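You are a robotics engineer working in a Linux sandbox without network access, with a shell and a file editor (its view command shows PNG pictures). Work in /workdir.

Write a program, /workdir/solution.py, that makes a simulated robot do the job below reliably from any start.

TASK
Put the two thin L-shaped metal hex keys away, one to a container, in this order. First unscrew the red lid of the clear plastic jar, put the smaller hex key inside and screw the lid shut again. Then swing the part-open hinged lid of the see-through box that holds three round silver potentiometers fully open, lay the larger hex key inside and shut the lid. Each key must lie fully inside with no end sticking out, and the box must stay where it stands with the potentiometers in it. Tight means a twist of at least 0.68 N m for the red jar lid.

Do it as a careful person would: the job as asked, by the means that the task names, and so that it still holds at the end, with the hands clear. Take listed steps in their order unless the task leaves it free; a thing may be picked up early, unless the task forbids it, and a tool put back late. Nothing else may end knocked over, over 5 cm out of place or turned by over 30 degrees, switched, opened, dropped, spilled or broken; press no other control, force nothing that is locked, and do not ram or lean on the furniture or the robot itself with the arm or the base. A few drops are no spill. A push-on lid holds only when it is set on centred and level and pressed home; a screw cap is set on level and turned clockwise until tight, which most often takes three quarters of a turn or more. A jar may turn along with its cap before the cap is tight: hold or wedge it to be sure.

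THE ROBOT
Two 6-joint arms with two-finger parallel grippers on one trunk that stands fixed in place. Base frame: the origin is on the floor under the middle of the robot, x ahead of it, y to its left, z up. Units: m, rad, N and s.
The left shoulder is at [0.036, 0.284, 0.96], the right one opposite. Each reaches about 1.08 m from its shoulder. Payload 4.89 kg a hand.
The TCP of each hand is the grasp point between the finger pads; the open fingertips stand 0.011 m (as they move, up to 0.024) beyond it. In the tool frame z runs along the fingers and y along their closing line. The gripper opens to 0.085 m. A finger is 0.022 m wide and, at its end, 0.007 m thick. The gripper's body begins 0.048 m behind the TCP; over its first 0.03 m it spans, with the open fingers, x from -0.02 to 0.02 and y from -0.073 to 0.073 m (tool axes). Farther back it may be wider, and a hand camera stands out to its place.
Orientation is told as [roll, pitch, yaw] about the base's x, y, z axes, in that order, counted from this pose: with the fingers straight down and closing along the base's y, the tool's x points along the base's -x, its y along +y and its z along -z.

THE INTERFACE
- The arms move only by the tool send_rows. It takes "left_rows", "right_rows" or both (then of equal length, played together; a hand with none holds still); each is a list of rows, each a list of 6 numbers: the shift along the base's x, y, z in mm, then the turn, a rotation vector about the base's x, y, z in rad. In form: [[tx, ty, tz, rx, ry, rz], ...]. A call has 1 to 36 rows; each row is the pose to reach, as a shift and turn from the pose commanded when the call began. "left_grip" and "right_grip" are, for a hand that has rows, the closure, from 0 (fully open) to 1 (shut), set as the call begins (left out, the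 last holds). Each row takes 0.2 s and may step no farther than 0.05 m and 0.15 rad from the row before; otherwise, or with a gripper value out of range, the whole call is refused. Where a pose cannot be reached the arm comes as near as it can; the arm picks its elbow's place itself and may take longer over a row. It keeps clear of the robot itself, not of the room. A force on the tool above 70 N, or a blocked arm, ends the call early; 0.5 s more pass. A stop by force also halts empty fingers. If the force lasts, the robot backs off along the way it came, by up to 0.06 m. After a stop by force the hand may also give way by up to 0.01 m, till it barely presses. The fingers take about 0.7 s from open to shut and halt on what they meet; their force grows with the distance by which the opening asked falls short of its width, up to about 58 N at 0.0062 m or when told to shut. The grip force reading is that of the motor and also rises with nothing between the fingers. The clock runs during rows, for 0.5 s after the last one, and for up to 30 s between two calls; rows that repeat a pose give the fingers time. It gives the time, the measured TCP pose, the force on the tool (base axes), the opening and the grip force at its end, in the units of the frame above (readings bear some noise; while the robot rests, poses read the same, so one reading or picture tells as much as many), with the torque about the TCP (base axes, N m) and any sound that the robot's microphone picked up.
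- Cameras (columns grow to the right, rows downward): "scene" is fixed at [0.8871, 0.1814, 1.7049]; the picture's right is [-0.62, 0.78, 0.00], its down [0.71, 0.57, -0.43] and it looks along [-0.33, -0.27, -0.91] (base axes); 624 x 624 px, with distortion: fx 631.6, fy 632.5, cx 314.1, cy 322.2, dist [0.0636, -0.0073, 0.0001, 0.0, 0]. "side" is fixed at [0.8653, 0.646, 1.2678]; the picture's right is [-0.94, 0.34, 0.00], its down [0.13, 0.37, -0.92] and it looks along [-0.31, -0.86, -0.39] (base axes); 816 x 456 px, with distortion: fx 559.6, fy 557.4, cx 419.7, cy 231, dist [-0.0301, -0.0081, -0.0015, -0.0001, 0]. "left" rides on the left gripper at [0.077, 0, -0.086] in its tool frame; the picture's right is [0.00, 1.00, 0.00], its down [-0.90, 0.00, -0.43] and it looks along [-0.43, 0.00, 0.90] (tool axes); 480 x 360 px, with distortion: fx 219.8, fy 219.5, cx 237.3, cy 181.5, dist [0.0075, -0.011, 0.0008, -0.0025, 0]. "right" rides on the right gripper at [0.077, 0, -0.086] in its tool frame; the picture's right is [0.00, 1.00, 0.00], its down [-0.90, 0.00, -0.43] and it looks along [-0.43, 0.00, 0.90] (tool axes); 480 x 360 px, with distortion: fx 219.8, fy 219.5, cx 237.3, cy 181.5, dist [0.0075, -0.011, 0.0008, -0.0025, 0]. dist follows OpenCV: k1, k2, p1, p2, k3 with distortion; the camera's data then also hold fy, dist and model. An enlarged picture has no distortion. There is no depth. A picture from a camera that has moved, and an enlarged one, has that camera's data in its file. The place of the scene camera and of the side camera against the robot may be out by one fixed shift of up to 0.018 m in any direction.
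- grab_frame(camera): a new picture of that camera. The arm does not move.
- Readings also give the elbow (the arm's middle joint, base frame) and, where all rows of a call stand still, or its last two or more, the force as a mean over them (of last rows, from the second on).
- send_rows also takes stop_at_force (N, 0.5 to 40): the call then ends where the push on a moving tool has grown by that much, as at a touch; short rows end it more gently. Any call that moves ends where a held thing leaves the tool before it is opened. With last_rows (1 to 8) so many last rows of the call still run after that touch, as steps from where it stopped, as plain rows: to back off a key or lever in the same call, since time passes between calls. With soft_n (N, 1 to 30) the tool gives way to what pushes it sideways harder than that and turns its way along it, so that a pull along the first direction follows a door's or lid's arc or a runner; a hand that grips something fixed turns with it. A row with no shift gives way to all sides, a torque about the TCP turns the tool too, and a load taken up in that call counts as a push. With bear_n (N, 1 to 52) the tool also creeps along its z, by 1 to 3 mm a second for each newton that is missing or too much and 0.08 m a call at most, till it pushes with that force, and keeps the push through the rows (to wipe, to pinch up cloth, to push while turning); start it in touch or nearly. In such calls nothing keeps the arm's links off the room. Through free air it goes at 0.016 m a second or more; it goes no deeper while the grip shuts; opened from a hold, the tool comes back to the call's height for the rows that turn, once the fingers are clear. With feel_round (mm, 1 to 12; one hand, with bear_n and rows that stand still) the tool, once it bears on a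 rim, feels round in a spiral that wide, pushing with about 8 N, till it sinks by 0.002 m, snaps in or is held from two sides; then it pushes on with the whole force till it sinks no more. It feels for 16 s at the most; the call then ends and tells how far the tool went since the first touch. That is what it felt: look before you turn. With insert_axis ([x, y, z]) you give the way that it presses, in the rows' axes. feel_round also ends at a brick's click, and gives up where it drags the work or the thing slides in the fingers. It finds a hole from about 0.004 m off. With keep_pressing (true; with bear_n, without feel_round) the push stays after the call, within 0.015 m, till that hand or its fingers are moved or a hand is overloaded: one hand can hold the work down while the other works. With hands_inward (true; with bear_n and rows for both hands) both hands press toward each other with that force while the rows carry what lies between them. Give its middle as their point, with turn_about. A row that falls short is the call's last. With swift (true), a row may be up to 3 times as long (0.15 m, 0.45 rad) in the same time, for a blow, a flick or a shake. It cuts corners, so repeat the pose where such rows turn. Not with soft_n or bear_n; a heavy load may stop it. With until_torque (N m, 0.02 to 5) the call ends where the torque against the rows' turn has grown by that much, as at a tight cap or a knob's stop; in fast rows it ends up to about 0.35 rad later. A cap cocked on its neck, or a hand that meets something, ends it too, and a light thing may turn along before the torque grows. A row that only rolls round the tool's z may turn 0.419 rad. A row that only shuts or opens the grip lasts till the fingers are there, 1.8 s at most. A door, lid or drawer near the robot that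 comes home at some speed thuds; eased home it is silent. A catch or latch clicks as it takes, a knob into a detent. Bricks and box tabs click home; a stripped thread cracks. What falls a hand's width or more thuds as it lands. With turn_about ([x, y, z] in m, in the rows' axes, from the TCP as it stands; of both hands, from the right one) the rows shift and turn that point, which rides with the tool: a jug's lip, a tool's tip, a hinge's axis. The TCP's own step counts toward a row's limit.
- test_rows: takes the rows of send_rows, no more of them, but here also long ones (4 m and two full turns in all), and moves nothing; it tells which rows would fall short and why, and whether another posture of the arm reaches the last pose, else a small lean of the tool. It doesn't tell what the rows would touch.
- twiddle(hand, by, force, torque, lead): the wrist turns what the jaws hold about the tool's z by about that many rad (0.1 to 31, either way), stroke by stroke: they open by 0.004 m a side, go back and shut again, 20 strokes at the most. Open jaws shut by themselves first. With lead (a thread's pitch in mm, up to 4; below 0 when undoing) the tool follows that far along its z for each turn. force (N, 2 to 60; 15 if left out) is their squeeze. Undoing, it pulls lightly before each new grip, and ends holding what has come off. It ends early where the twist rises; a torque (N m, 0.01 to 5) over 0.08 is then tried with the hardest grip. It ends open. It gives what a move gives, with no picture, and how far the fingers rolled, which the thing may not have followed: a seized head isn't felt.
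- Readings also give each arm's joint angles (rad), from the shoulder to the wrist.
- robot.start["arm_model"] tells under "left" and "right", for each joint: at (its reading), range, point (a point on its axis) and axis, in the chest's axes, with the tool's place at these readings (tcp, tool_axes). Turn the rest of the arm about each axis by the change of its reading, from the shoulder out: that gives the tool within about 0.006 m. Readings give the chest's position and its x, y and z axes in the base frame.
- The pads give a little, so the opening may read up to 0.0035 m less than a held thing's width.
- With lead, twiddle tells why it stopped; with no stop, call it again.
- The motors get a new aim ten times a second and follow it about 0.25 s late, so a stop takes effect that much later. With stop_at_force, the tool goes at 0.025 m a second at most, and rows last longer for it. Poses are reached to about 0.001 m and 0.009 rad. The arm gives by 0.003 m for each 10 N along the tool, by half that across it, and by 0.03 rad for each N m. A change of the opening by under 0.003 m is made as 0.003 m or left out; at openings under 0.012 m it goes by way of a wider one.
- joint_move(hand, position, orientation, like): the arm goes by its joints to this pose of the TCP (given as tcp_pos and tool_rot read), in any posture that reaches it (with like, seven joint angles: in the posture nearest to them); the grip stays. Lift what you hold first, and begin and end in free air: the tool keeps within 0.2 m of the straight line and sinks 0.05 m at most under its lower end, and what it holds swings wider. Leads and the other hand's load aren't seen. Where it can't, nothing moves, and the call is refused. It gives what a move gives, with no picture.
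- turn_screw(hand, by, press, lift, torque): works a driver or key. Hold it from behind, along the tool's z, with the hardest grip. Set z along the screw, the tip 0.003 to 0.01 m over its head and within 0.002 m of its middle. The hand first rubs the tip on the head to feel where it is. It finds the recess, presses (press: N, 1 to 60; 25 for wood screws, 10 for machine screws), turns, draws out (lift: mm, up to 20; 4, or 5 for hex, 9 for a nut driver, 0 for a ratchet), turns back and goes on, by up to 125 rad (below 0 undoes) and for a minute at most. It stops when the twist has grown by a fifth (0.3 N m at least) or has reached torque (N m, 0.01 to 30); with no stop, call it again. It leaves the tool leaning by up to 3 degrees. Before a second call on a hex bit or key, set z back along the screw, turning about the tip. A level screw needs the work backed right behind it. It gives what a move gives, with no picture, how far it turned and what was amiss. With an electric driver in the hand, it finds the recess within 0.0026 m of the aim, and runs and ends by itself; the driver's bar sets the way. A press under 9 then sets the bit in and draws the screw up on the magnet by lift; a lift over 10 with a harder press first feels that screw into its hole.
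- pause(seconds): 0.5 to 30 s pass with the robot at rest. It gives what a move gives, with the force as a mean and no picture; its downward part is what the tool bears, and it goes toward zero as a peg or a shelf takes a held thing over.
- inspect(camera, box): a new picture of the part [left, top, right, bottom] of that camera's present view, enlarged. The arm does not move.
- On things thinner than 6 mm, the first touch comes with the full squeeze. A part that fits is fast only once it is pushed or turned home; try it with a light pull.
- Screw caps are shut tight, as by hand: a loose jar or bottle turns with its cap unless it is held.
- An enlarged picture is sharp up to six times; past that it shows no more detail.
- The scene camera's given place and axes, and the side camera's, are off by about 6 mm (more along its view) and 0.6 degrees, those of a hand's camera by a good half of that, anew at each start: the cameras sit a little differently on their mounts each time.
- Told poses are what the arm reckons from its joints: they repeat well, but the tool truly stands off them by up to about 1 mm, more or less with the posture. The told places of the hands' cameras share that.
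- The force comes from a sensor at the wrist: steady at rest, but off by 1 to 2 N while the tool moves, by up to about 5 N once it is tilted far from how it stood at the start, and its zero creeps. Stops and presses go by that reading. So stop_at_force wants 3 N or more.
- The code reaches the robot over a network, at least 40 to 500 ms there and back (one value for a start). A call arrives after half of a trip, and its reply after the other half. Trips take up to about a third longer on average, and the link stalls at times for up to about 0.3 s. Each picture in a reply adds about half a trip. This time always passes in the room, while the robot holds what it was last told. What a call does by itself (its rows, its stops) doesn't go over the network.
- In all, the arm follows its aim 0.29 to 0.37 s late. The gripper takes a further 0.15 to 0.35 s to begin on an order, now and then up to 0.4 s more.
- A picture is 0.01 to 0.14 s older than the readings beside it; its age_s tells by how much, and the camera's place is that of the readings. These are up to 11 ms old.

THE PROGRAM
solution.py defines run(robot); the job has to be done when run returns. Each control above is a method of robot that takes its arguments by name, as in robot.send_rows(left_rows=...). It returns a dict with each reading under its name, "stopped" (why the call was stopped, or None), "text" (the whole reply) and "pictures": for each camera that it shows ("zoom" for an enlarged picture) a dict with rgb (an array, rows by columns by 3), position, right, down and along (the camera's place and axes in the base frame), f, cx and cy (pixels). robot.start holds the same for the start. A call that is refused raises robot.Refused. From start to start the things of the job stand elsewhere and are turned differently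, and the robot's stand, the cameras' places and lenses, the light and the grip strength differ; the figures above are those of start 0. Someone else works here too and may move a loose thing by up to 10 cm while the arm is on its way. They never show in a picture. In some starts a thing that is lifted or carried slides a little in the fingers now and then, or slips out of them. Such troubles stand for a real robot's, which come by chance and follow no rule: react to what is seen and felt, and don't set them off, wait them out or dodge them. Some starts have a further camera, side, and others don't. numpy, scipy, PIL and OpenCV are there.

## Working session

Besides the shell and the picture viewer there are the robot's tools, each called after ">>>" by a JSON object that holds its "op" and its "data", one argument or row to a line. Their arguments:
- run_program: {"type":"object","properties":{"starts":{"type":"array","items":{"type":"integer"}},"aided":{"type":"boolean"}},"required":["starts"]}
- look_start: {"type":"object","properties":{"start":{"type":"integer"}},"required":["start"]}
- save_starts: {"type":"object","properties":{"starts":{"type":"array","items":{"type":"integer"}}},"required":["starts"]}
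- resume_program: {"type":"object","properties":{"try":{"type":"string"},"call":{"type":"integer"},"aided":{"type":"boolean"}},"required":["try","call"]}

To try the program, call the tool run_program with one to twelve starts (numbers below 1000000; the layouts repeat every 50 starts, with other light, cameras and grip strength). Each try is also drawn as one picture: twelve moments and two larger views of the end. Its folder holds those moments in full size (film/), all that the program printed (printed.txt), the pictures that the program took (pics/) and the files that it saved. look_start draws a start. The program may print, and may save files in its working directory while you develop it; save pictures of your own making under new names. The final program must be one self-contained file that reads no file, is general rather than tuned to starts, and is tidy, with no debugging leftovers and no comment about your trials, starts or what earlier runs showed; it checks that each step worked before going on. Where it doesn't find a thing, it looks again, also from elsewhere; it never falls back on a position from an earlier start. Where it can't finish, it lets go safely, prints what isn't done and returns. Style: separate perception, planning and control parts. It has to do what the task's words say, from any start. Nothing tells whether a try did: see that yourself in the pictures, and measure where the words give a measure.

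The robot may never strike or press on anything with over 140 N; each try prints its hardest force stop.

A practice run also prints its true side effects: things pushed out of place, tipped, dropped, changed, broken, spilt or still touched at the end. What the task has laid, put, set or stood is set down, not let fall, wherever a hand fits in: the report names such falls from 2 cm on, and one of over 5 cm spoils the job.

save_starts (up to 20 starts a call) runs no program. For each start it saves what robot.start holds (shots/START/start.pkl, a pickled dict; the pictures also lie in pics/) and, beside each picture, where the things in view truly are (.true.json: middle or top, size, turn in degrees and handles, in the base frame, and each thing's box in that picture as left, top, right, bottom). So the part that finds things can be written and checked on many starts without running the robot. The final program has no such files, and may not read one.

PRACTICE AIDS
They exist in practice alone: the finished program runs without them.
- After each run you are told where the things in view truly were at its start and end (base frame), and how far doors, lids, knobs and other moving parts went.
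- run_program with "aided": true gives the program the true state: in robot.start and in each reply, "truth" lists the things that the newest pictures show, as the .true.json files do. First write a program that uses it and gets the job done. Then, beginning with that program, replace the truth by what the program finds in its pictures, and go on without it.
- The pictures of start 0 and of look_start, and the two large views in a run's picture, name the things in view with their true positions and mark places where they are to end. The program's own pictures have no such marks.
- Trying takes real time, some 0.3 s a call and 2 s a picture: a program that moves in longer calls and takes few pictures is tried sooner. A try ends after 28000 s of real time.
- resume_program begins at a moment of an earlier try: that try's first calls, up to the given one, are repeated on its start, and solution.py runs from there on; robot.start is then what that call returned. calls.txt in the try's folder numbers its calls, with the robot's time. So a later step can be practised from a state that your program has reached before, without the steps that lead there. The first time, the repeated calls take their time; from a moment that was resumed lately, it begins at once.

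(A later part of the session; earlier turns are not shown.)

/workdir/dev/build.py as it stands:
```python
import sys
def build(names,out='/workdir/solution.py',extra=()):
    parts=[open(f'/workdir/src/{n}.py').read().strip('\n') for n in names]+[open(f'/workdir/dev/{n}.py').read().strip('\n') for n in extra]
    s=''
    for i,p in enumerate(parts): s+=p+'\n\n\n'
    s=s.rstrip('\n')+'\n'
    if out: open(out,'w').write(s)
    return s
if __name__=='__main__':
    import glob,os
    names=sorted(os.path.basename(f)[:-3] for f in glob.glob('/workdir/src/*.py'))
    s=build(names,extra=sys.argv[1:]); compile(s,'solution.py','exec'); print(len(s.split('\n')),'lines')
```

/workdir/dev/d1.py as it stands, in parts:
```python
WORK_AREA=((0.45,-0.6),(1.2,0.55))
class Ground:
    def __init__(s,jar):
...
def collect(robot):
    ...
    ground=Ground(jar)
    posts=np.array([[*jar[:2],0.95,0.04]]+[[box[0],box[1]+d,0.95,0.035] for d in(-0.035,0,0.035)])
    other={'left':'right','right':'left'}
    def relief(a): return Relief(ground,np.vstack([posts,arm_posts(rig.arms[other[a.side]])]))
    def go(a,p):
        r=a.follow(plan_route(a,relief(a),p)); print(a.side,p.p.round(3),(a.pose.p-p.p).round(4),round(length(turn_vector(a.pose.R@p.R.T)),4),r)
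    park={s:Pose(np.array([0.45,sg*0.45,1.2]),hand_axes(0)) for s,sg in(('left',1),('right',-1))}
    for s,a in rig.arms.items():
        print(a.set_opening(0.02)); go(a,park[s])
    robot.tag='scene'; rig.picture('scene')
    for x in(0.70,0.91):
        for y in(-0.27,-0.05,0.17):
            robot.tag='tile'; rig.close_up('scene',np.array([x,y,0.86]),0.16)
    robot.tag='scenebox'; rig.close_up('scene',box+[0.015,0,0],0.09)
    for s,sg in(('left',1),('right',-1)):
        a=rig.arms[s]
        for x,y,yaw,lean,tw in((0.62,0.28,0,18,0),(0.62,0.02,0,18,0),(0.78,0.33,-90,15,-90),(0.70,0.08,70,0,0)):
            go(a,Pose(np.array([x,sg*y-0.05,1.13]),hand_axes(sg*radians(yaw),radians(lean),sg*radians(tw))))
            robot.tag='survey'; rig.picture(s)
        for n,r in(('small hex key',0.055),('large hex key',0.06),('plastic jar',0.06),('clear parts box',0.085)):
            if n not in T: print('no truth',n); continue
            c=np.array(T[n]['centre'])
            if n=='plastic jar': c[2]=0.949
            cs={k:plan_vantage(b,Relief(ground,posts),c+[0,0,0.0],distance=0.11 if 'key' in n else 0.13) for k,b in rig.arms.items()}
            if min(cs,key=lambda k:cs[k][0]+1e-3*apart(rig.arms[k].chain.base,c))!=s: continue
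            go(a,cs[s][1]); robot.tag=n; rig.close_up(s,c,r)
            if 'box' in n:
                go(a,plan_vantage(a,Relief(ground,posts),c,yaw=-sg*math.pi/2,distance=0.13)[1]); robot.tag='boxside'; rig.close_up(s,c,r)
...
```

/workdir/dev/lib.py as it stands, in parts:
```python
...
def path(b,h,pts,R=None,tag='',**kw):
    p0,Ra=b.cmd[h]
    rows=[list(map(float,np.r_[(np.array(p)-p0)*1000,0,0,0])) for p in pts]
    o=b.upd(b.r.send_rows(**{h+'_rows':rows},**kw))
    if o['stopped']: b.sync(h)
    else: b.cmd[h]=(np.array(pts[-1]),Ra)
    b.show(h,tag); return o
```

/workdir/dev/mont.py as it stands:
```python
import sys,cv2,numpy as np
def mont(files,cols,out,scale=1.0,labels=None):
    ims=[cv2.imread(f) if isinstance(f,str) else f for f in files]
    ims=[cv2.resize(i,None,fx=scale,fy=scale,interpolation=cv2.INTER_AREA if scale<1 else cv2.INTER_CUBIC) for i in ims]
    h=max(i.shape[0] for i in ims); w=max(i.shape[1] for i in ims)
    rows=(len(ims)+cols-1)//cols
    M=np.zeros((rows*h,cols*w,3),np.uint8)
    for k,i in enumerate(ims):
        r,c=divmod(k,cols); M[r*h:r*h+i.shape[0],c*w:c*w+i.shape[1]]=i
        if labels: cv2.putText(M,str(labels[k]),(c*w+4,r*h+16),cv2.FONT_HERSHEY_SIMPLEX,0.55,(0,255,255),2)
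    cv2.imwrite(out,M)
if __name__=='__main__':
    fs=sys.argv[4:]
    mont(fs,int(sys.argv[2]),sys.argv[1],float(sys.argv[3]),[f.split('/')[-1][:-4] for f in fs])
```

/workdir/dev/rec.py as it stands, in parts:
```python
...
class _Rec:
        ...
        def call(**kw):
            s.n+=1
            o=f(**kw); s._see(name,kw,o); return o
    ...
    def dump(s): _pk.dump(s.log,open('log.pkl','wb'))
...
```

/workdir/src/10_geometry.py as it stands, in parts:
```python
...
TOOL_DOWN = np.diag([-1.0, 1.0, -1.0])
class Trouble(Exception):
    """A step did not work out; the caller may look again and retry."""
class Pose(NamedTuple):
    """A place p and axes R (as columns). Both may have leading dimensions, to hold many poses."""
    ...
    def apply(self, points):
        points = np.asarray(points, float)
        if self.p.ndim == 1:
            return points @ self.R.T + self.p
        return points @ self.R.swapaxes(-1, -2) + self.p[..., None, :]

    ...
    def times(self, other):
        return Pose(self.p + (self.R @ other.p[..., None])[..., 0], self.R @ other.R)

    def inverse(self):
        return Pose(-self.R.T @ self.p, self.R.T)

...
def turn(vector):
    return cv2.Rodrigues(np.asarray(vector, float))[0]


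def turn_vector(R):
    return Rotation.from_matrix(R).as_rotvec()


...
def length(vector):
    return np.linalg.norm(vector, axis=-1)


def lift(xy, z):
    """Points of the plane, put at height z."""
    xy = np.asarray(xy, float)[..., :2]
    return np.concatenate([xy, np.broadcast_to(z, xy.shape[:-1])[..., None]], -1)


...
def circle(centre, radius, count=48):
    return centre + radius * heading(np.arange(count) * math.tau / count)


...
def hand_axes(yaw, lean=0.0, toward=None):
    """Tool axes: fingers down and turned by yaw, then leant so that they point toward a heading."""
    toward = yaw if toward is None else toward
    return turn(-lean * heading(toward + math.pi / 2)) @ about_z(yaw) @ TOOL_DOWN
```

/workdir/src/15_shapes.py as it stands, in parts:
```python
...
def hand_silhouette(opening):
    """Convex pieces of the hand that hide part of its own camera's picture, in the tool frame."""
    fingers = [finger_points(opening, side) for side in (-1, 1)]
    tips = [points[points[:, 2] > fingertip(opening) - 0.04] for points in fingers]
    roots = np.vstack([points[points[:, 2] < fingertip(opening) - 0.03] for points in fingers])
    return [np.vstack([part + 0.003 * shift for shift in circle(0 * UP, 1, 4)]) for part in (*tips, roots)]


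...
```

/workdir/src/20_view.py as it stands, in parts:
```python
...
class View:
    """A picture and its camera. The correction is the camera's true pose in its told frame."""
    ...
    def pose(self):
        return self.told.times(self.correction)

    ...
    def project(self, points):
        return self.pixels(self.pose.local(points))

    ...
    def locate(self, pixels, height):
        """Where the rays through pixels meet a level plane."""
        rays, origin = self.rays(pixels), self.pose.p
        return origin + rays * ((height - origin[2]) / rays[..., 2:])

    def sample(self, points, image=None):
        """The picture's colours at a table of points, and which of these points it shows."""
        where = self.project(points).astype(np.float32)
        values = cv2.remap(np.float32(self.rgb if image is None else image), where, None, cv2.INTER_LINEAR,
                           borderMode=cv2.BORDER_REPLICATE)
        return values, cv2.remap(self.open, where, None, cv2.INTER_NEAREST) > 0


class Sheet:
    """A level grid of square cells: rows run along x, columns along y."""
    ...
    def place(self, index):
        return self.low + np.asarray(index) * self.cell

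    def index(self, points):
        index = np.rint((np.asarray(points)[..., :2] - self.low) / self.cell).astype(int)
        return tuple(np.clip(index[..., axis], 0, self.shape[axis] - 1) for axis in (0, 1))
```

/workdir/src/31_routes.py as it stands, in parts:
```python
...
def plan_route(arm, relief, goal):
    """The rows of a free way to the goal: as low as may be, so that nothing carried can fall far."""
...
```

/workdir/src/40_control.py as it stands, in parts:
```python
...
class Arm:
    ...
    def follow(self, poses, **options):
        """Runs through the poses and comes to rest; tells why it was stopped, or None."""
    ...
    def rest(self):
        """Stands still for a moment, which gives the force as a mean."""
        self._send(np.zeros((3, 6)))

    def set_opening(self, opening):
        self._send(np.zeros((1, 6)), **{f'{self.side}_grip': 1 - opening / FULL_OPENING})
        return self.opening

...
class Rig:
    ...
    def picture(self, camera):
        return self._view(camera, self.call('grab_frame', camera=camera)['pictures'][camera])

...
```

```bash
cd /workdir && cat > dev/off.py <<'EOF'
import sys,glob,os,pickle,time
sys.path.insert(0,'/workdir/dev')
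from build import build
from mont import mont
_names=sorted(os.path.basename(f)[:-3] for f in glob.glob('/workdir/src/*.py'))
open('/tmp/sol_off.py','w').write(build(_names,out=None))
exec(compile(open('/tmp/sol_off.py').read(),'/tmp/sol_off.py','exec'))
np.set_printoptions(precision=4,suppress=True,linewidth=200)
IDENT=Pose(np.zeros(3),np.eye(3))
def load(run,corr=None):
    log=pickle.load(open(f'/workdir/runs/{run}/log.pkl','rb')); out=[]
    for e in log:
        for c,p in e['pictures'].items():
            if 'rgb' not in p: continue
            cam=e['kw'].get('camera',c); st=e['state']; hand=(); tool=None
            if cam in('left','right'):
                tool=Pose(np.array(st[cam+'_tcp_pos']),Rotation.from_euler('xyz',st[cam+'_tool_rot']).as_matrix()@TOOL_DOWN)
                hand=[tool.apply(x) for x in hand_silhouette(max(0,st[cam+'_width']))]
            v=View(cam,p,(corr or {}).get(cam,IDENT),hand); v.tag=e['tag'] or 'start'; v.truth=e['truth']; v.call=e['call']; v.tool=tool; v.state=st
            out.append(v)
    return out
def bgr(a): return np.ascontiguousarray(np.clip(a,0,255).astype(np.uint8)[...,::-1])
def topview(a): return np.ascontiguousarray(a[::-1,::-1])
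RUNS12=[f'012_start{s}' for s in (8,10,22,26,43,47,15,48,36,11,17,25)]
EOF
cat > /tmp/a.py <<'EOF'
exec(open('/workdir/dev/off.py').read())
V=load('012_start22')
ims=[bgr(v.rgb*(0.5+0.5*v.open[...,None])) for v in V if v.tag=='survey']
mont(ims,4,'/workdir/dev/m1.png',0.9)
ims=[];lab=[]
for r in RUNS12:
    for v in load(r):
        if 'key' in v.tag: ims.append(bgr(v.rgb)); lab.append(r[9:]+v.tag[:5])
mont(ims,6,'/workdir/dev/m2.png',0.66,lab)
EOF
python /tmp/a.py
```

```text
(no output)
```

View /workdir/dev/m1.png

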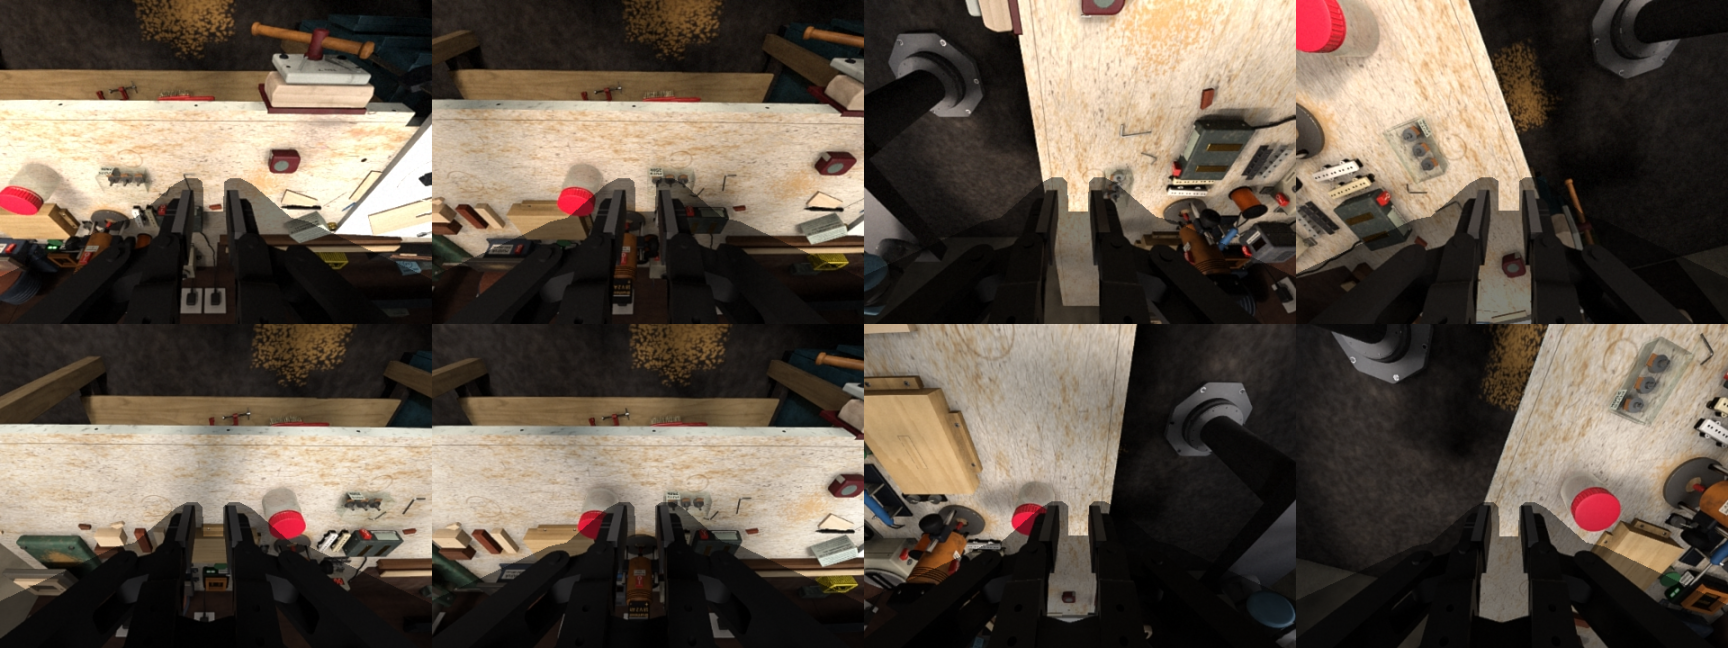

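View /workdir/dev/m2.png

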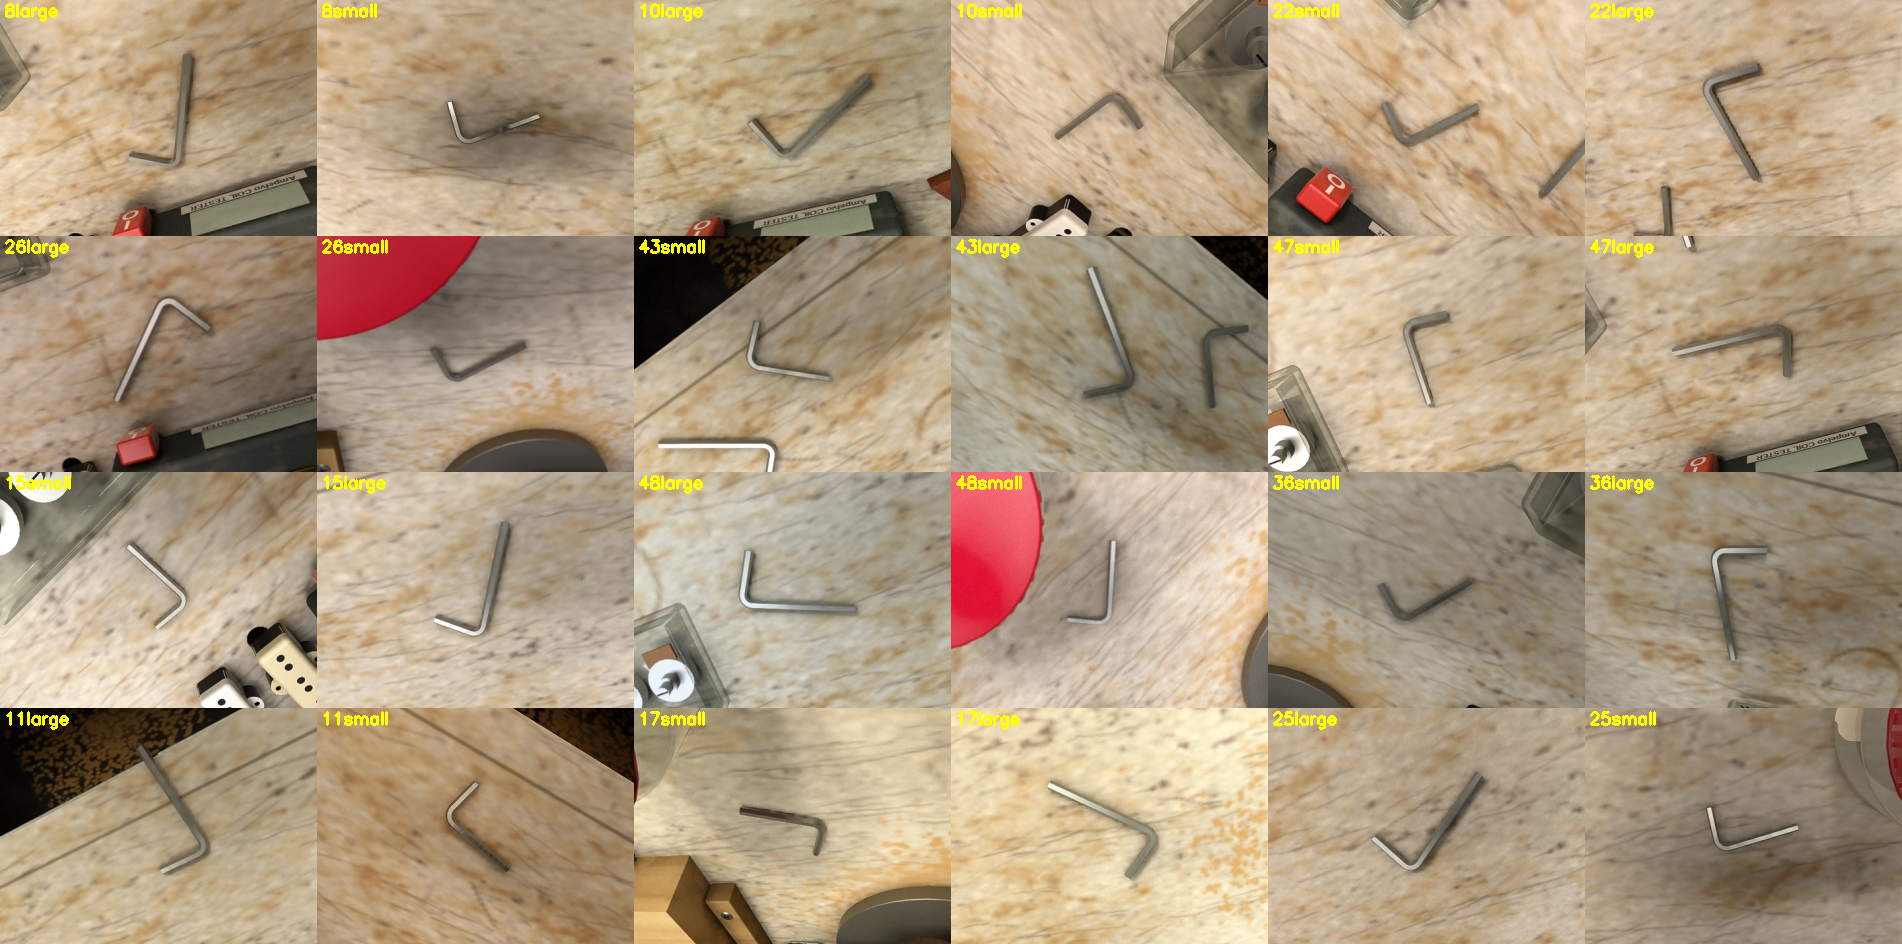

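```bash
cd /workdir && cat > src/21_survey.py <<'EOF'
# ======================================================================================
# Perception: the bench, and where the cameras truly sit
# ======================================================================================

WORK_AREA = (0.45, -0.6), (1.25, 0.55)


def grain(view, sheet, height):
    """The fine pattern of a level plane as the view shows it, and where it shows it."""
    colours, shown = view.sample(sheet.points(height))
    grey = np.log(colours.mean(-1) + 10)
    shown = cv2.erode(np.uint8(shown), np.ones((7, 7))) > 0
    return (cv2.GaussianBlur(grey, (0, 0), 0.8) - cv2.GaussianBlur(grey, (0, 0), 3)) * shown, shown


def guess_bench_height(first, second):
    """The height of the level plane on which two views agree best."""
    sheet = Sheet(*WORK_AREA, 0.004)
    heights = np.arange(0.6, min(first.pose.p[2], second.pose.p[2]) - 0.15, 0.005)
    agreement = [np.mean(np.sign(grain(first, sheet, z)[0] * grain(second, sheet, z)[0])) for z in heights]
    return heights[np.argmax(agreement)]


def peak(scores):
    """The highest place of a table of scores, finer than its cells; None if it lies on the border."""
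    row, column = np.unravel_index(scores.argmax(), scores.shape)
    if not (0 < row < scores.shape[0] - 1 and 0 < column < scores.shape[1] - 1):
        return None
    lines = np.array([scores[row - 1:row + 2, column], scores[row, column - 1:column + 2]])
    return [row, column] + (lines[:, 0] - lines[:, 2]) / (2 * (lines @ [1, -2, 1]) - 1e-9)


def matching_pixels(view, reference, height, search):
    """Pixels of two views that show the same patches of the bench."""
    sheet, half = Sheet(*WORK_AREA, 0.0015), 16
    (pattern, shown), (known, _) = grain(view, sheet, height), grain(reference, sheet, height)
    wide, pairs = half + round(search / sheet.cell), []
    for row, column in itertools.product(*(range(wide, size - wide, 20) for size in sheet.shape)):
        patch = np.s_[row - half:row + half + 1, column - half:column + half + 1]
        if shown[patch].all():
            scores = cv2.matchTemplate(known[row - wide:row + wide + 1, column - wide:column + wide + 1],
                                       pattern[patch], cv2.TM_CCOEFF_NORMED)
            best = peak(scores)
            if best is not None and scores.max() > 0.6:
                pairs.append([(row, column), (row, column) + best - (wide - half)])
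    points = lift(sheet.place(np.reshape(pairs, (-1, 2, 2))), height)
    return view.project(points[:, 0]), reference.project(points[:, 1])


def calibrate(views, reference, height):
    """Corrects the cameras of the views so that all agree on the bench; gives the corrections and its height."""
    cameras = sorted({view.camera for view in views}) + [reference.camera]
    spread = np.array([[0.004] * 3 + [0.006] * 3] * (len(cameras) - 1) + [[0.012] * 3 + [0.012] * 3])

    def adopt(values):
        errors = values[1:].reshape(spread.shape) * spread
        corrections = {camera: Pose(error[:3], turn(error[3:])) for camera, error in zip(cameras, errors)}
        for view in (*views, reference):
            view.correction = corrections[view.camera]
        return corrections, height + 0.01 * values[0]

    def misfit(values, matches):
        bench = adopt(values)[1]
        gaps = [(view.locate(own, bench) - reference.locate(known, bench))[:, :2].ravel()
                for view, (own, known) in zip(views, matches)]
        return np.concatenate([np.concatenate(gaps) / 0.001, values[1:] / 2])

    values = np.zeros(1 + spread.size)
    for search, tolerance in ((0.04, 2.0), (0.006, 0.4)):
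        bench = adopt(values)[1]
        matches = [matching_pixels(view, reference, bench, search) for view in views]
        if sum(len(own) for own, _ in matches) < 40:
            raise Trouble('the cameras show too little of the bench in common')
        values = optimize.least_squares(misfit, values, args=(matches,), loss='soft_l1', f_scale=tolerance).x
        values = optimize.least_squares(misfit, values, args=(matches,), loss='cauchy', f_scale=tolerance).x
    return adopt(values)

EOF
cat > /tmp/a.py <<'EOF'
exec(open('/workdir/dev/off.py').read())
out={}
for r in RUNS12:
    V=load(r); t=time.time()
    S=[v for v in V if v.tag=='survey']; ref=[v for v in V if v.tag=='scene'][0]
    st={v.camera:v for v in V if v.tag=='start'}
    h0=guess_bench_height(st['left'],st['right'])
    corr,h=calibrate(S,ref,h0); t=time.time()-t
    g=[]
    for v in S:
        a,b=matching_pixels(v,ref,h,0.006); d=(v.locate(a,h)-ref.locate(b,h))[:,:2]*1000; g.append('%d:%.1f'%(len(a),length(np.median(d,0)) if len(a) else 9))
    print(r[9:],'%.3f %.4f %.1fs'%(h0,h,t),' '.join(g),[ (c.p*1000).round(1).tolist() for c in corr.values()])
    out[r]=({k:(c.p,c.R) for k,c in corr.items()},h)
pickle.dump(out,open('/tmp/cal12.pkl','wb'))
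EOF
python /tmp/a.py
```

```text
8 0.865 0.8601 5.5s 148:0.1 182:0.2 126:0.3 88:0.5 119:0.2 195:0.1 88:0.3 83:0.3 [[-2.9, -0.7, 0.8], [-4.2, 1.2, -1.1], [-1.8, 4.0, -6.1]]
10 0.865 0.8511 6.4s 94:0.5 165:0.2 98:2.8 79:0.3 98:0.1 171:0.2 69:0.9 78:1.4 [[-4.2, -4.3, 14.2], [2.3, -2.1, 4.2], [-6.5, 9.7, -6.8]]
22 0.860 0.8577 5.1s 120:0.1 164:0.5 106:0.2 76:0.5 85:0.4 180:0.5 78:0.1 75:0.5 [[2.1, -4.4, 6.6], [1.7, 2.2, -0.7], [-0.5, 4.9, 5.4]]Traceback (most recent call last):
  File "/tmp/a.py", line 8, in <module>
    corr,h=calibrate(S,ref,h0); t=time.time()-t
           ~~~~~~~~~^^^^^^^^^^
  File "/tmp/sol_off.py", line 376, in calibrate
    raise Trouble('the cameras show too little of the bench in common')
Trouble: the cameras show too little of the bench in common
```

```bash
cd /workdir && cat > /tmp/a.py <<'EOF'
exec(open('/workdir/dev/off.py').read())
ims=[]
for r in ('012_start26','012_start10'):
    V=load(r)
    S=[v for v in V if v.tag=='survey']; ref=[v for v in V if v.tag=='scene'][0]
    st={v.camera:v for v in V if v.tag=='start'}
    print(guess_bench_height(st['left'],st['right']),guess_bench_height(S[0],S[1]))
    sh=Sheet(*WORK_AREA,0.0015)
    for v in (ref,S[1],S[2]):
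        im=bgr(v.sample(sh.points(0.86))[0])
        if v is not ref:
            a,b=matching_pixels(v,ref,0.86,0.04); A=v.locate(a,0.86); B=ref.locate(b,0.86)
            for p,q in zip(A,B):
                i=np.array(sh.index(p))[::-1]; j=i+((q-p)[:2][::-1]/0.0015*2).astype(int); cv2.line(im,tuple(map(int,i)),tuple(map(int,j)),(255,0,0),1); cv2.circle(im,tuple(map(int,i)),2,(0,0,255),-1)
        ims.append(topview(im))
mont(ims,3,'/workdir/dev/m1.png',0.8)
EOF
python /tmp/a.py
```

```text
0.6 0.8600000000000002
0.8650000000000002 0.8650000000000002
```

View /workdir/dev/m1.png

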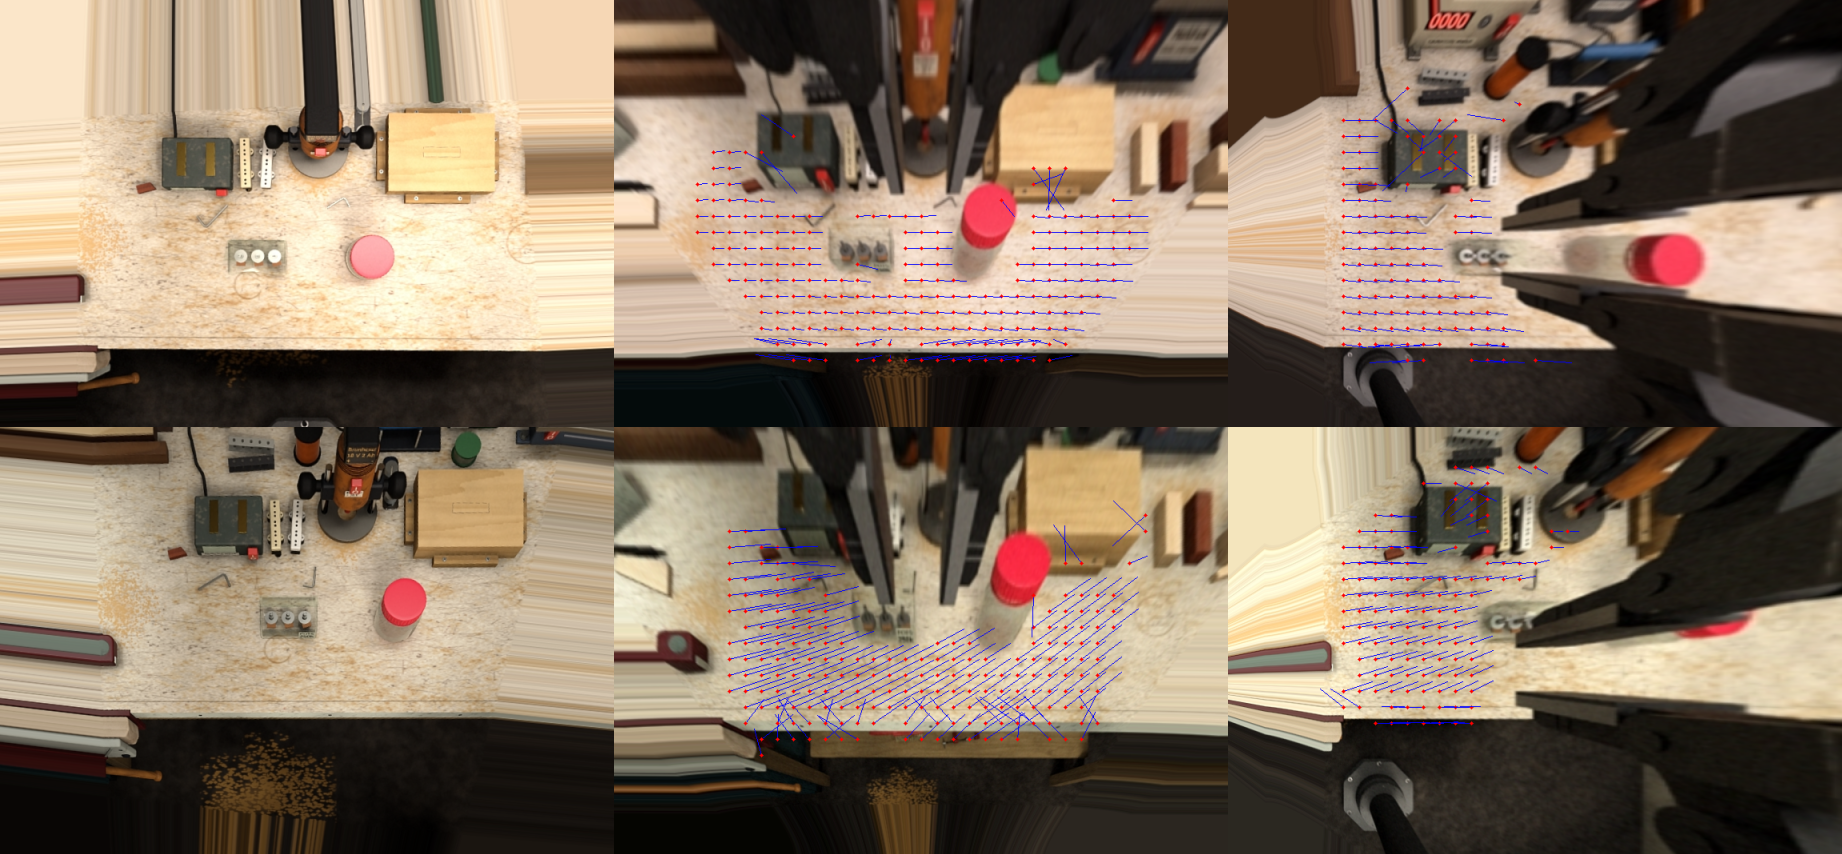

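```bash
cd /workdir && python - <<'EOF'
p='src/21_survey.py'; s=open(p).read()
s=s.replace("""    return (cv2.GaussianBlur(grey, (0, 0), 0.8) - cv2.GaussianBlur(grey, (0, 0), 3)) * shown, shown""","""    return np.tanh(40 * (cv2.GaussianBlur(grey, (0, 0), 0.8) - cv2.GaussianBlur(grey, (0, 0), 2.5))) * shown, shown""")
s=s.replace("""            if best is not None and scores.max() > 0.6:""","""            if best is not None and scores.max() > 0.55 and (scores > scores.max() - 0.15).sum() < 20:""")
s=s.replace("((0.04, 2.0), (0.006, 0.4))","((0.05, 2.0), (0.009, 0.5), (0.009, 0.3))")
s=s.replace("""        values = optimize.least_squares(misfit, values, args=(matches,), loss='soft_l1', f_scale=tolerance).x
        values = optimize.least_squares(misfit, values, args=(matches,), loss='cauchy', f_scale=tolerance).x
""","""        for _ in range(6):
            weights = 1 / np.hypot(1, length(gaps(values, matches)) / tolerance)
            values = optimize.least_squares(
                lambda trial: np.r_[(gaps(trial, matches) * weights[:, None]).ravel(), trial[1:]], values, max_nfev=2).x
""")
s=s.replace("""    def misfit(values, matches):
        bench = adopt(values)[1]
        gaps = [(view.locate(own, bench) - reference.locate(known, bench))[:, :2].ravel()
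                for view, (own, known) in zip(views, matches)]
        return np.concatenate([np.concatenate(gaps) / 0.001, values[1:] / 2])
""","""    def gaps(values, matches):
        bench = adopt(values)[1]
        return 1000 * np.vstack([(view.locate(own, bench) - reference.locate(known, bench))[:, :2]
                                 for view, (own, known) in zip(views, matches)])
""")
s=s.replace("values, max_nfev=2).x","values, method='lm').x")
s=s.replace("[[0.012] * 3 + [0.012] * 3]","[[0.02] * 3 + [0.015] * 3]")
open(p,'w').write(s)
EOF
cat > /tmp/a.py <<'EOF'
exec(open('/workdir/dev/off.py').read())
out={}
for r in RUNS12:
    V=load(r); t=time.time()
    S=[v for v in V if v.tag=='survey']; ref=[v for v in V if v.tag=='scene'][0]
    h0=guess_bench_height(S[0],S[1])
    corr,h=calibrate(S,ref,h0); t=time.time()-t
    g=[]
    for v in S:
        a,b=matching_pixels(v,ref,h,0.009); d=(v.locate(a,h)-ref.locate(b,h))[:,:2]*1000; g.append('%d:%.1f'%(len(a),length(np.median(d,0)) if len(a) else 9))
    print(r[9:],'%.3f %.4f %.1fs'%(h0,h,t),' '.join(g),[ (c.p*1000).round(1).tolist() for c in corr.values()])
    out[r]=({k:(c.p,c.R) for k,c in corr.items()},h)
pickle.dump(out,open('/tmp/cal12.pkl','wb'))
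EOF
python /tmp/a.py
```

```text
8 0.860 0.8605 8.6s 172:0.0 200:0.2 123:0.2 88:0.6 141:0.1 219:0.1 82:0.3 86:0.4 [[-2.5, -0.7, 0.4], [-4.1, 1.3, -1.5], [-1.0, 4.3, -6.6]]
10 0.865 0.8557 8.3s 100:0.2 167:1.0 104:0.4 77:0.6 98:0.1 183:1.1 82:0.2 82:0.7 [[-2.2, -2.9, 9.5], [1.0, 0.5, -0.1], [-8.0, 8.2, -14.4]]
22 0.865 0.8580 7.9s 135:0.1 182:0.4 104:0.2 76:0.4 105:0.3 200:0.4 79:0.2 81:0.7 [[2.3, -4.1, 6.4], [2.2, 1.8, -0.8], [-0.3, 4.7, 5.1]]
26 0.860 0.8586 8.2s 130:0.1 184:0.3 100:0.2 75:0.1 107:0.1 177:0.2 85:0.2 70:0.2 [[1.2, 2.0, 0.6], [1.3, -1.4, 2.3], [12.7, -1.7, 4.1]]
43 0.860 0.8589 8.3s 99:0.3 156:0.1 50:2.5 78:1.8 152:0.1 172:0.1 87:0.1 83:0.4 [[4.7, -1.6, 1.7], [4.3, 2.0, 7.6], [13.1, -1.6, 6.9]]
47 0.855 0.8588 8.5s 156:0.1 171:0.1 110:0.1 88:0.1 75:0.1 156:0.1 51:2.0 79:1.5 [[2.0, 2.2, -0.6], [-0.5, -0.6, -0.8], [9.4, -12.2, -2.8]]
15 0.850 0.8579 8.8s 133:0.1 191:0.2 96:0.1 72:0.4 108:0.3 196:0.3 80:0.5 66:0.6 [[0.7, 0.6, -4.3], [3.2, -0.2, 4.9], [14.2, -4.9, 0.6]]
48 0.860 0.8566 8.3s 127:0.0 151:0.3 85:0.2 76:0.1 97:0.1 151:0.2 71:0.7 66:0.1 [[4.8, -2.2, 2.9], [4.2, -0.6, -4.0], [-3.1, -5.2, 16.9]]
36 0.860 0.8584 7.7s 122:0.1 178:0.2 69:0.3 85:0.5 165:0.1 190:0.2 79:1.0 89:0.4 [[-0.2, -0.0, 3.4], [2.7, -2.2, -2.0], [-8.4, -0.4, -4.4]]
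11 0.860 0.8610 8.0s 105:0.2 147:0.1 57:1.0 78:0.1 152:0.1 160:0.2 80:0.2 89:0.1 [[-4.2, 2.7, 3.9], [-0.0, 0.6, 2.4], [1.4, -9.8, -10.1]]
17 0.860 0.8595 8.8s 109:0.1 159:0.2 92:0.2 67:0.4 79:0.1 163:0.3 67:0.2 68:0.3 [[-0.4, -2.4, 0.9], [0.9, 0.0, -0.0], [1.9, 4.6, 11.6]]
25 0.860 0.8588 9.8s 172:0.1 175:0.1 103:0.2 87:0.1 113:0.2 180:0.2 82:2.9 84:2.4 [[2.0, 1.3, 4.0], [1.2, -0.6, 2.3], [6.7, -3.5, 12.9]]
```

```bash
cd /workdir && cat > /tmp/a.py <<'EOF'
exec(open('/workdir/dev/off.py').read())
cal=pickle.load(open('/tmp/cal12.pkl','rb'))
ims=[]
for r in ('012_start25','012_start43','012_start10'):
    log=pickle.load(open(f'/workdir/runs/{r}/log.pkl','rb'))
    c,h=cal[r]; V=load(r,{k:Pose(*x) for k,x in c.items()})
    S=[v for v in V if v.tag=='survey']; ref=[v for v in V if v.tag=='scene'][0]
    print(r,{k:np.degrees(turn_vector(x[1])).round(2) for k,x in c.items()})
    for k,v in enumerate(S):
        a,b=log[v.call-1]['state'],log[v.call]['state']; s=v.camera
        A,B=matching_pixels(v,ref,h,0.009); d=(v.locate(A,h)-ref.locate(B,h))[:,:2]*1000
        m=v.tool.inverse().times(v.told)
        print(s,round(b['t']-a['t'],2),log[v.call]['pictures'][s]['age_s'],np.array(b[s+'_tcp_pos'])-a[s+'_tcp_pos'],np.array(b[s+'_tool_rot'])-a[s+'_tool_rot'],np.median(d,0).round(1),np.median(abs(d-np.median(d,0)),0).round(1),m.p)
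EOF
python /tmp/a.py
```

```text
012_start25 {'left': array([ 0.13, -0.03,  0.56]), 'right': array([-0.01, -0.14, -0.23]), 'scene': array([-0.29,  0.28, -0.23])}
left 0.0 0.091 [0. 0. 0.] [0. 0. 0.] [-0.   0.1] [0.1 0.1] [ 0.0767  0.0005 -0.0858]
left 0.0 0.096 [0. 0. 0.] [0. 0. 0.] [ 0.1 -0. ] [0.1 0.1] [ 0.0764  0.0008 -0.0857]
left 0.0 0.087 [0. 0. 0.] [0. 0. 0.] [-0.   0.2] [0.1 0.2] [ 0.0772  0.0003 -0.0859]
left 0.0 0.084 [0. 0. 0.] [0. 0. 0.] [ 0.  -0.1] [0.1 0.1] [ 0.0764 -0.0005 -0.0858]
right 0.0 0.079 [0. 0. 0.] [0. 0. 0.] [0.1 0.2] [0.1 0.1] [ 0.0773 -0.0009 -0.0847]
right 0.0 0.108 [0. 0. 0.] [0. 0. 0.] [-0.1 -0.2] [0.1 0.1] [ 0.0776 -0.0009 -0.085 ]
right 0.0 0.099 [0. 0. 0.] [0. 0. 0.] [-2.8  0.8] [0.1 0.2] [ 0.0779  0.0005 -0.0855]
right 0.0 0.096 [0. 0. 0.] [0. 0. 0.] [-0.1 -2.4] [0.1 0.2] [ 0.0761 -0.0007 -0.0847]
012_start43 {'left': array([-0.2 ,  0.21,  0.56]), 'right': array([-0.23,  0.33,  0.01]), 'scene': array([-0.5 ,  0.45,  0.19])}
left 0.0 0.05 [0. 0. 0.] [0. 0. 0.] [ 0.2 -0.3] [0.1 0.1] [ 0.0774 -0.0001 -0.0861]
left 0.0 0.047 [0. 0. 0.] [0. 0. 0.] [-0.1  0.1] [0.1 0.1] [ 0.0773  0.0001 -0.086 ]
left 0.0 0.038 [0. 0. 0.] [0. 0. 0.] [-0.7 -2.3] [0.4 0.3] [ 0.0767 -0.0006 -0.0859]
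left 0.0 0.033 [0. 0. 0.] [0. 0. 0.] [-1.4  1.1] [0.1 0.2] [ 0.077   0.0007 -0.0858]
right 0.0 0.027 [0. 0. 0.] [0. 0. 0.] [-0.  -0.1] [0.  0.1] [ 0.0765  0.0004 -0.0851]
right 0.0 0.023 [0. 0. 0.] [0. 0. 0.] [0.  0.1] [0.  0.1] [ 0.0771  0.0008 -0.0852]
right 0.0 0.028 [0. 0. 0.] [0. 0. 0.] [0.1 0. ] [0.1 0.2] [ 0.0766 -0.0004 -0.085 ]
right 0.0 0.033 [0. 0. 0.] [0. 0. 0.] [0.4 0.1] [0.3 0.1] [ 0.0771  0.0005 -0.0855]
012_start10 {'left': array([ 0.01, -0.46, -0.43]), 'right': array([ 0.23,  0.37, -0.17]), 'scene': array([-0.4 , -0.53, -0.01])}
left 0.0 0.049 [0. 0. 0.] [0. 0. 0.] [ 0.1 -0.3] [0.1 0.1] [ 0.0769  0.0004 -0.0861]
left 0.0 0.026 [0. 0. 0.] [0. 0. 0.] [-0.4  0.9] [0.3 0.7] [ 0.0768  0.0006 -0.0856]
left 0.0 0.039 [0. 0. 0.] [0. 0. 0.] [-0.3  0.2] [0.2 0.1] [ 0.0775  0.0002 -0.0861]
left 0.0 0.054 [0. 0. 0.] [0. 0. 0.] [-0.3  0.4] [0.3 0.2] [ 0.0762  0.0002 -0.0858]
right 0.0 0.048 [0. 0. 0.] [0. 0. 0.] [-0.1 -0. ] [0.1 0.1] [ 0.0768 -0.0009 -0.085 ]
right 0.0 0.035 [0. 0. 0.] [0. 0. 0.] [ 0.7 -0.8] [0.1 0.4] [ 0.0769 -0.0011 -0.0846]
right 0.0 0.048 [0. 0. 0.] [0. 0. 0.] [-0.  -0.2] [0.  0.2] [ 0.0781 -0.0007 -0.0853]
right 0.0 0.05 [0. 0. 0.] [0. 0. 0.] [0.7 0.1] [0.5 0.1] [ 0.0757 -0.0001 -0.0845]
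```

```bash
cd /workdir && python - <<'EOF'
p='src/21_survey.py'; s=open(p).read()
a=s.index('def calibrate(')
s=s[:a]+'''def calibrate(views, reference, height):
    """Corrects the cameras so that all views agree on the bench; gives the corrections and its height.

    The unknowns are each camera's shift and turn on its mount, and a small drift of each arm's reckoning.
    """
    cameras = sorted({view.camera for view in views}) + [reference.camera]
    spread = np.repeat([[0.003, 0.006, 0.0007]] * (len(cameras) - 1) + [[0.02, 0.015, 0.0]], 3, axis=1)

    def adopt(values):
        errors = dict(zip(cameras, values[1:].reshape(spread.shape) * spread))
        corrections = {camera: Pose(error[:3], turn(error[3:6])) for camera, error in errors.items()}
        for view in (*views, reference):
            view.correction = corrections[view.camera]
        return corrections, height + 0.01 * values[0], [errors[view.camera][6:] for view in views]

    def gaps(values, matches):
        _, bench, drifts = adopt(values)
        return 1000 * np.vstack([(view.locate(own, bench - drift[2]) + drift - reference.locate(known, bench))[:, :2]
                                 for view, drift, (own, known) in zip(views, drifts, matches)])

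    values = np.zeros(1 + spread.size)
    for search, tolerance in ((0.05, 2.0), (0.009, 0.7)):
        bench = adopt(values)[1]
        matches = [matching_pixels(view, reference, bench, search) for view in views]
        if sum(len(own) for own, _ in matches) < 40:
            raise Trouble('the cameras show too little of the bench in common')
        for _ in range(6):
            weights = 0.5 / np.hypot(1, length(gaps(values, matches)) / tolerance)[:, None]
            values = optimize.least_squares(lambda trial: np.r_[(weights * gaps(trial, matches)).ravel(), trial[1:]],
                                            values, method='lm').x
    return adopt(values)[:2]

'''
open(p,'w').write(s)
p='dev/d1.py'; s=open(p).read()
s=s.replace("WORK_AREA=((0.45,-0.6),(1.2,0.55))\n","")
a=s.index("        for x,y,yaw,lean,tw in"); b=s.index("        for n,r in(")
s=s[:a]+'''        y0=0.10 if sg>0 else -0.20
        for x,y,z,yaw,lean in((0.70,y0+sg*0.04,1.2,0,0),(0.70,y0-sg*0.04,1.2,0,0),(0.74,y0,1.12,-90,0),(0.74,y0-sg*0.04,1.25,-175,35),(0.74,y0+sg*0.04,1.25,-175,35)):
            go(a,Pose(np.array([x,y,z]),hand_axes(sg*radians(yaw),radians(lean),0)))
            robot.tag='survey'; rig.picture(s)
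'''+s[b:]
s=s.replace("r=a.follow(plan_route(a,relief(a),p)); print(a.side,p.p.round(3),(a.pose.p-p.p).round(4),round(length(turn_vector(a.pose.R@p.R.T)),4),r)",
"""r=a.follow(plan_route(a,relief(a),p)); e=lambda:((1000*(a.pose.p-p.p)).round(1),(1000*turn_vector(a.pose.R@p.R.T)).round(0))
        e0=e(); a.rest(); e1=e(); rig.call('pause',seconds=1); print(a.side,*e0,*e1,*e(),r,file=open('dbg.txt','a'))""")
s=s.replace("print(a.set_opening(0.02))","a.set_opening(0.02)")
open(p,'w').write(s)
EOF
sed -i "s/in RUNS12:/in RUNS12[:0]:/" /tmp/a.py; python dev/build.py rec d1
```

```text
735 lines
```

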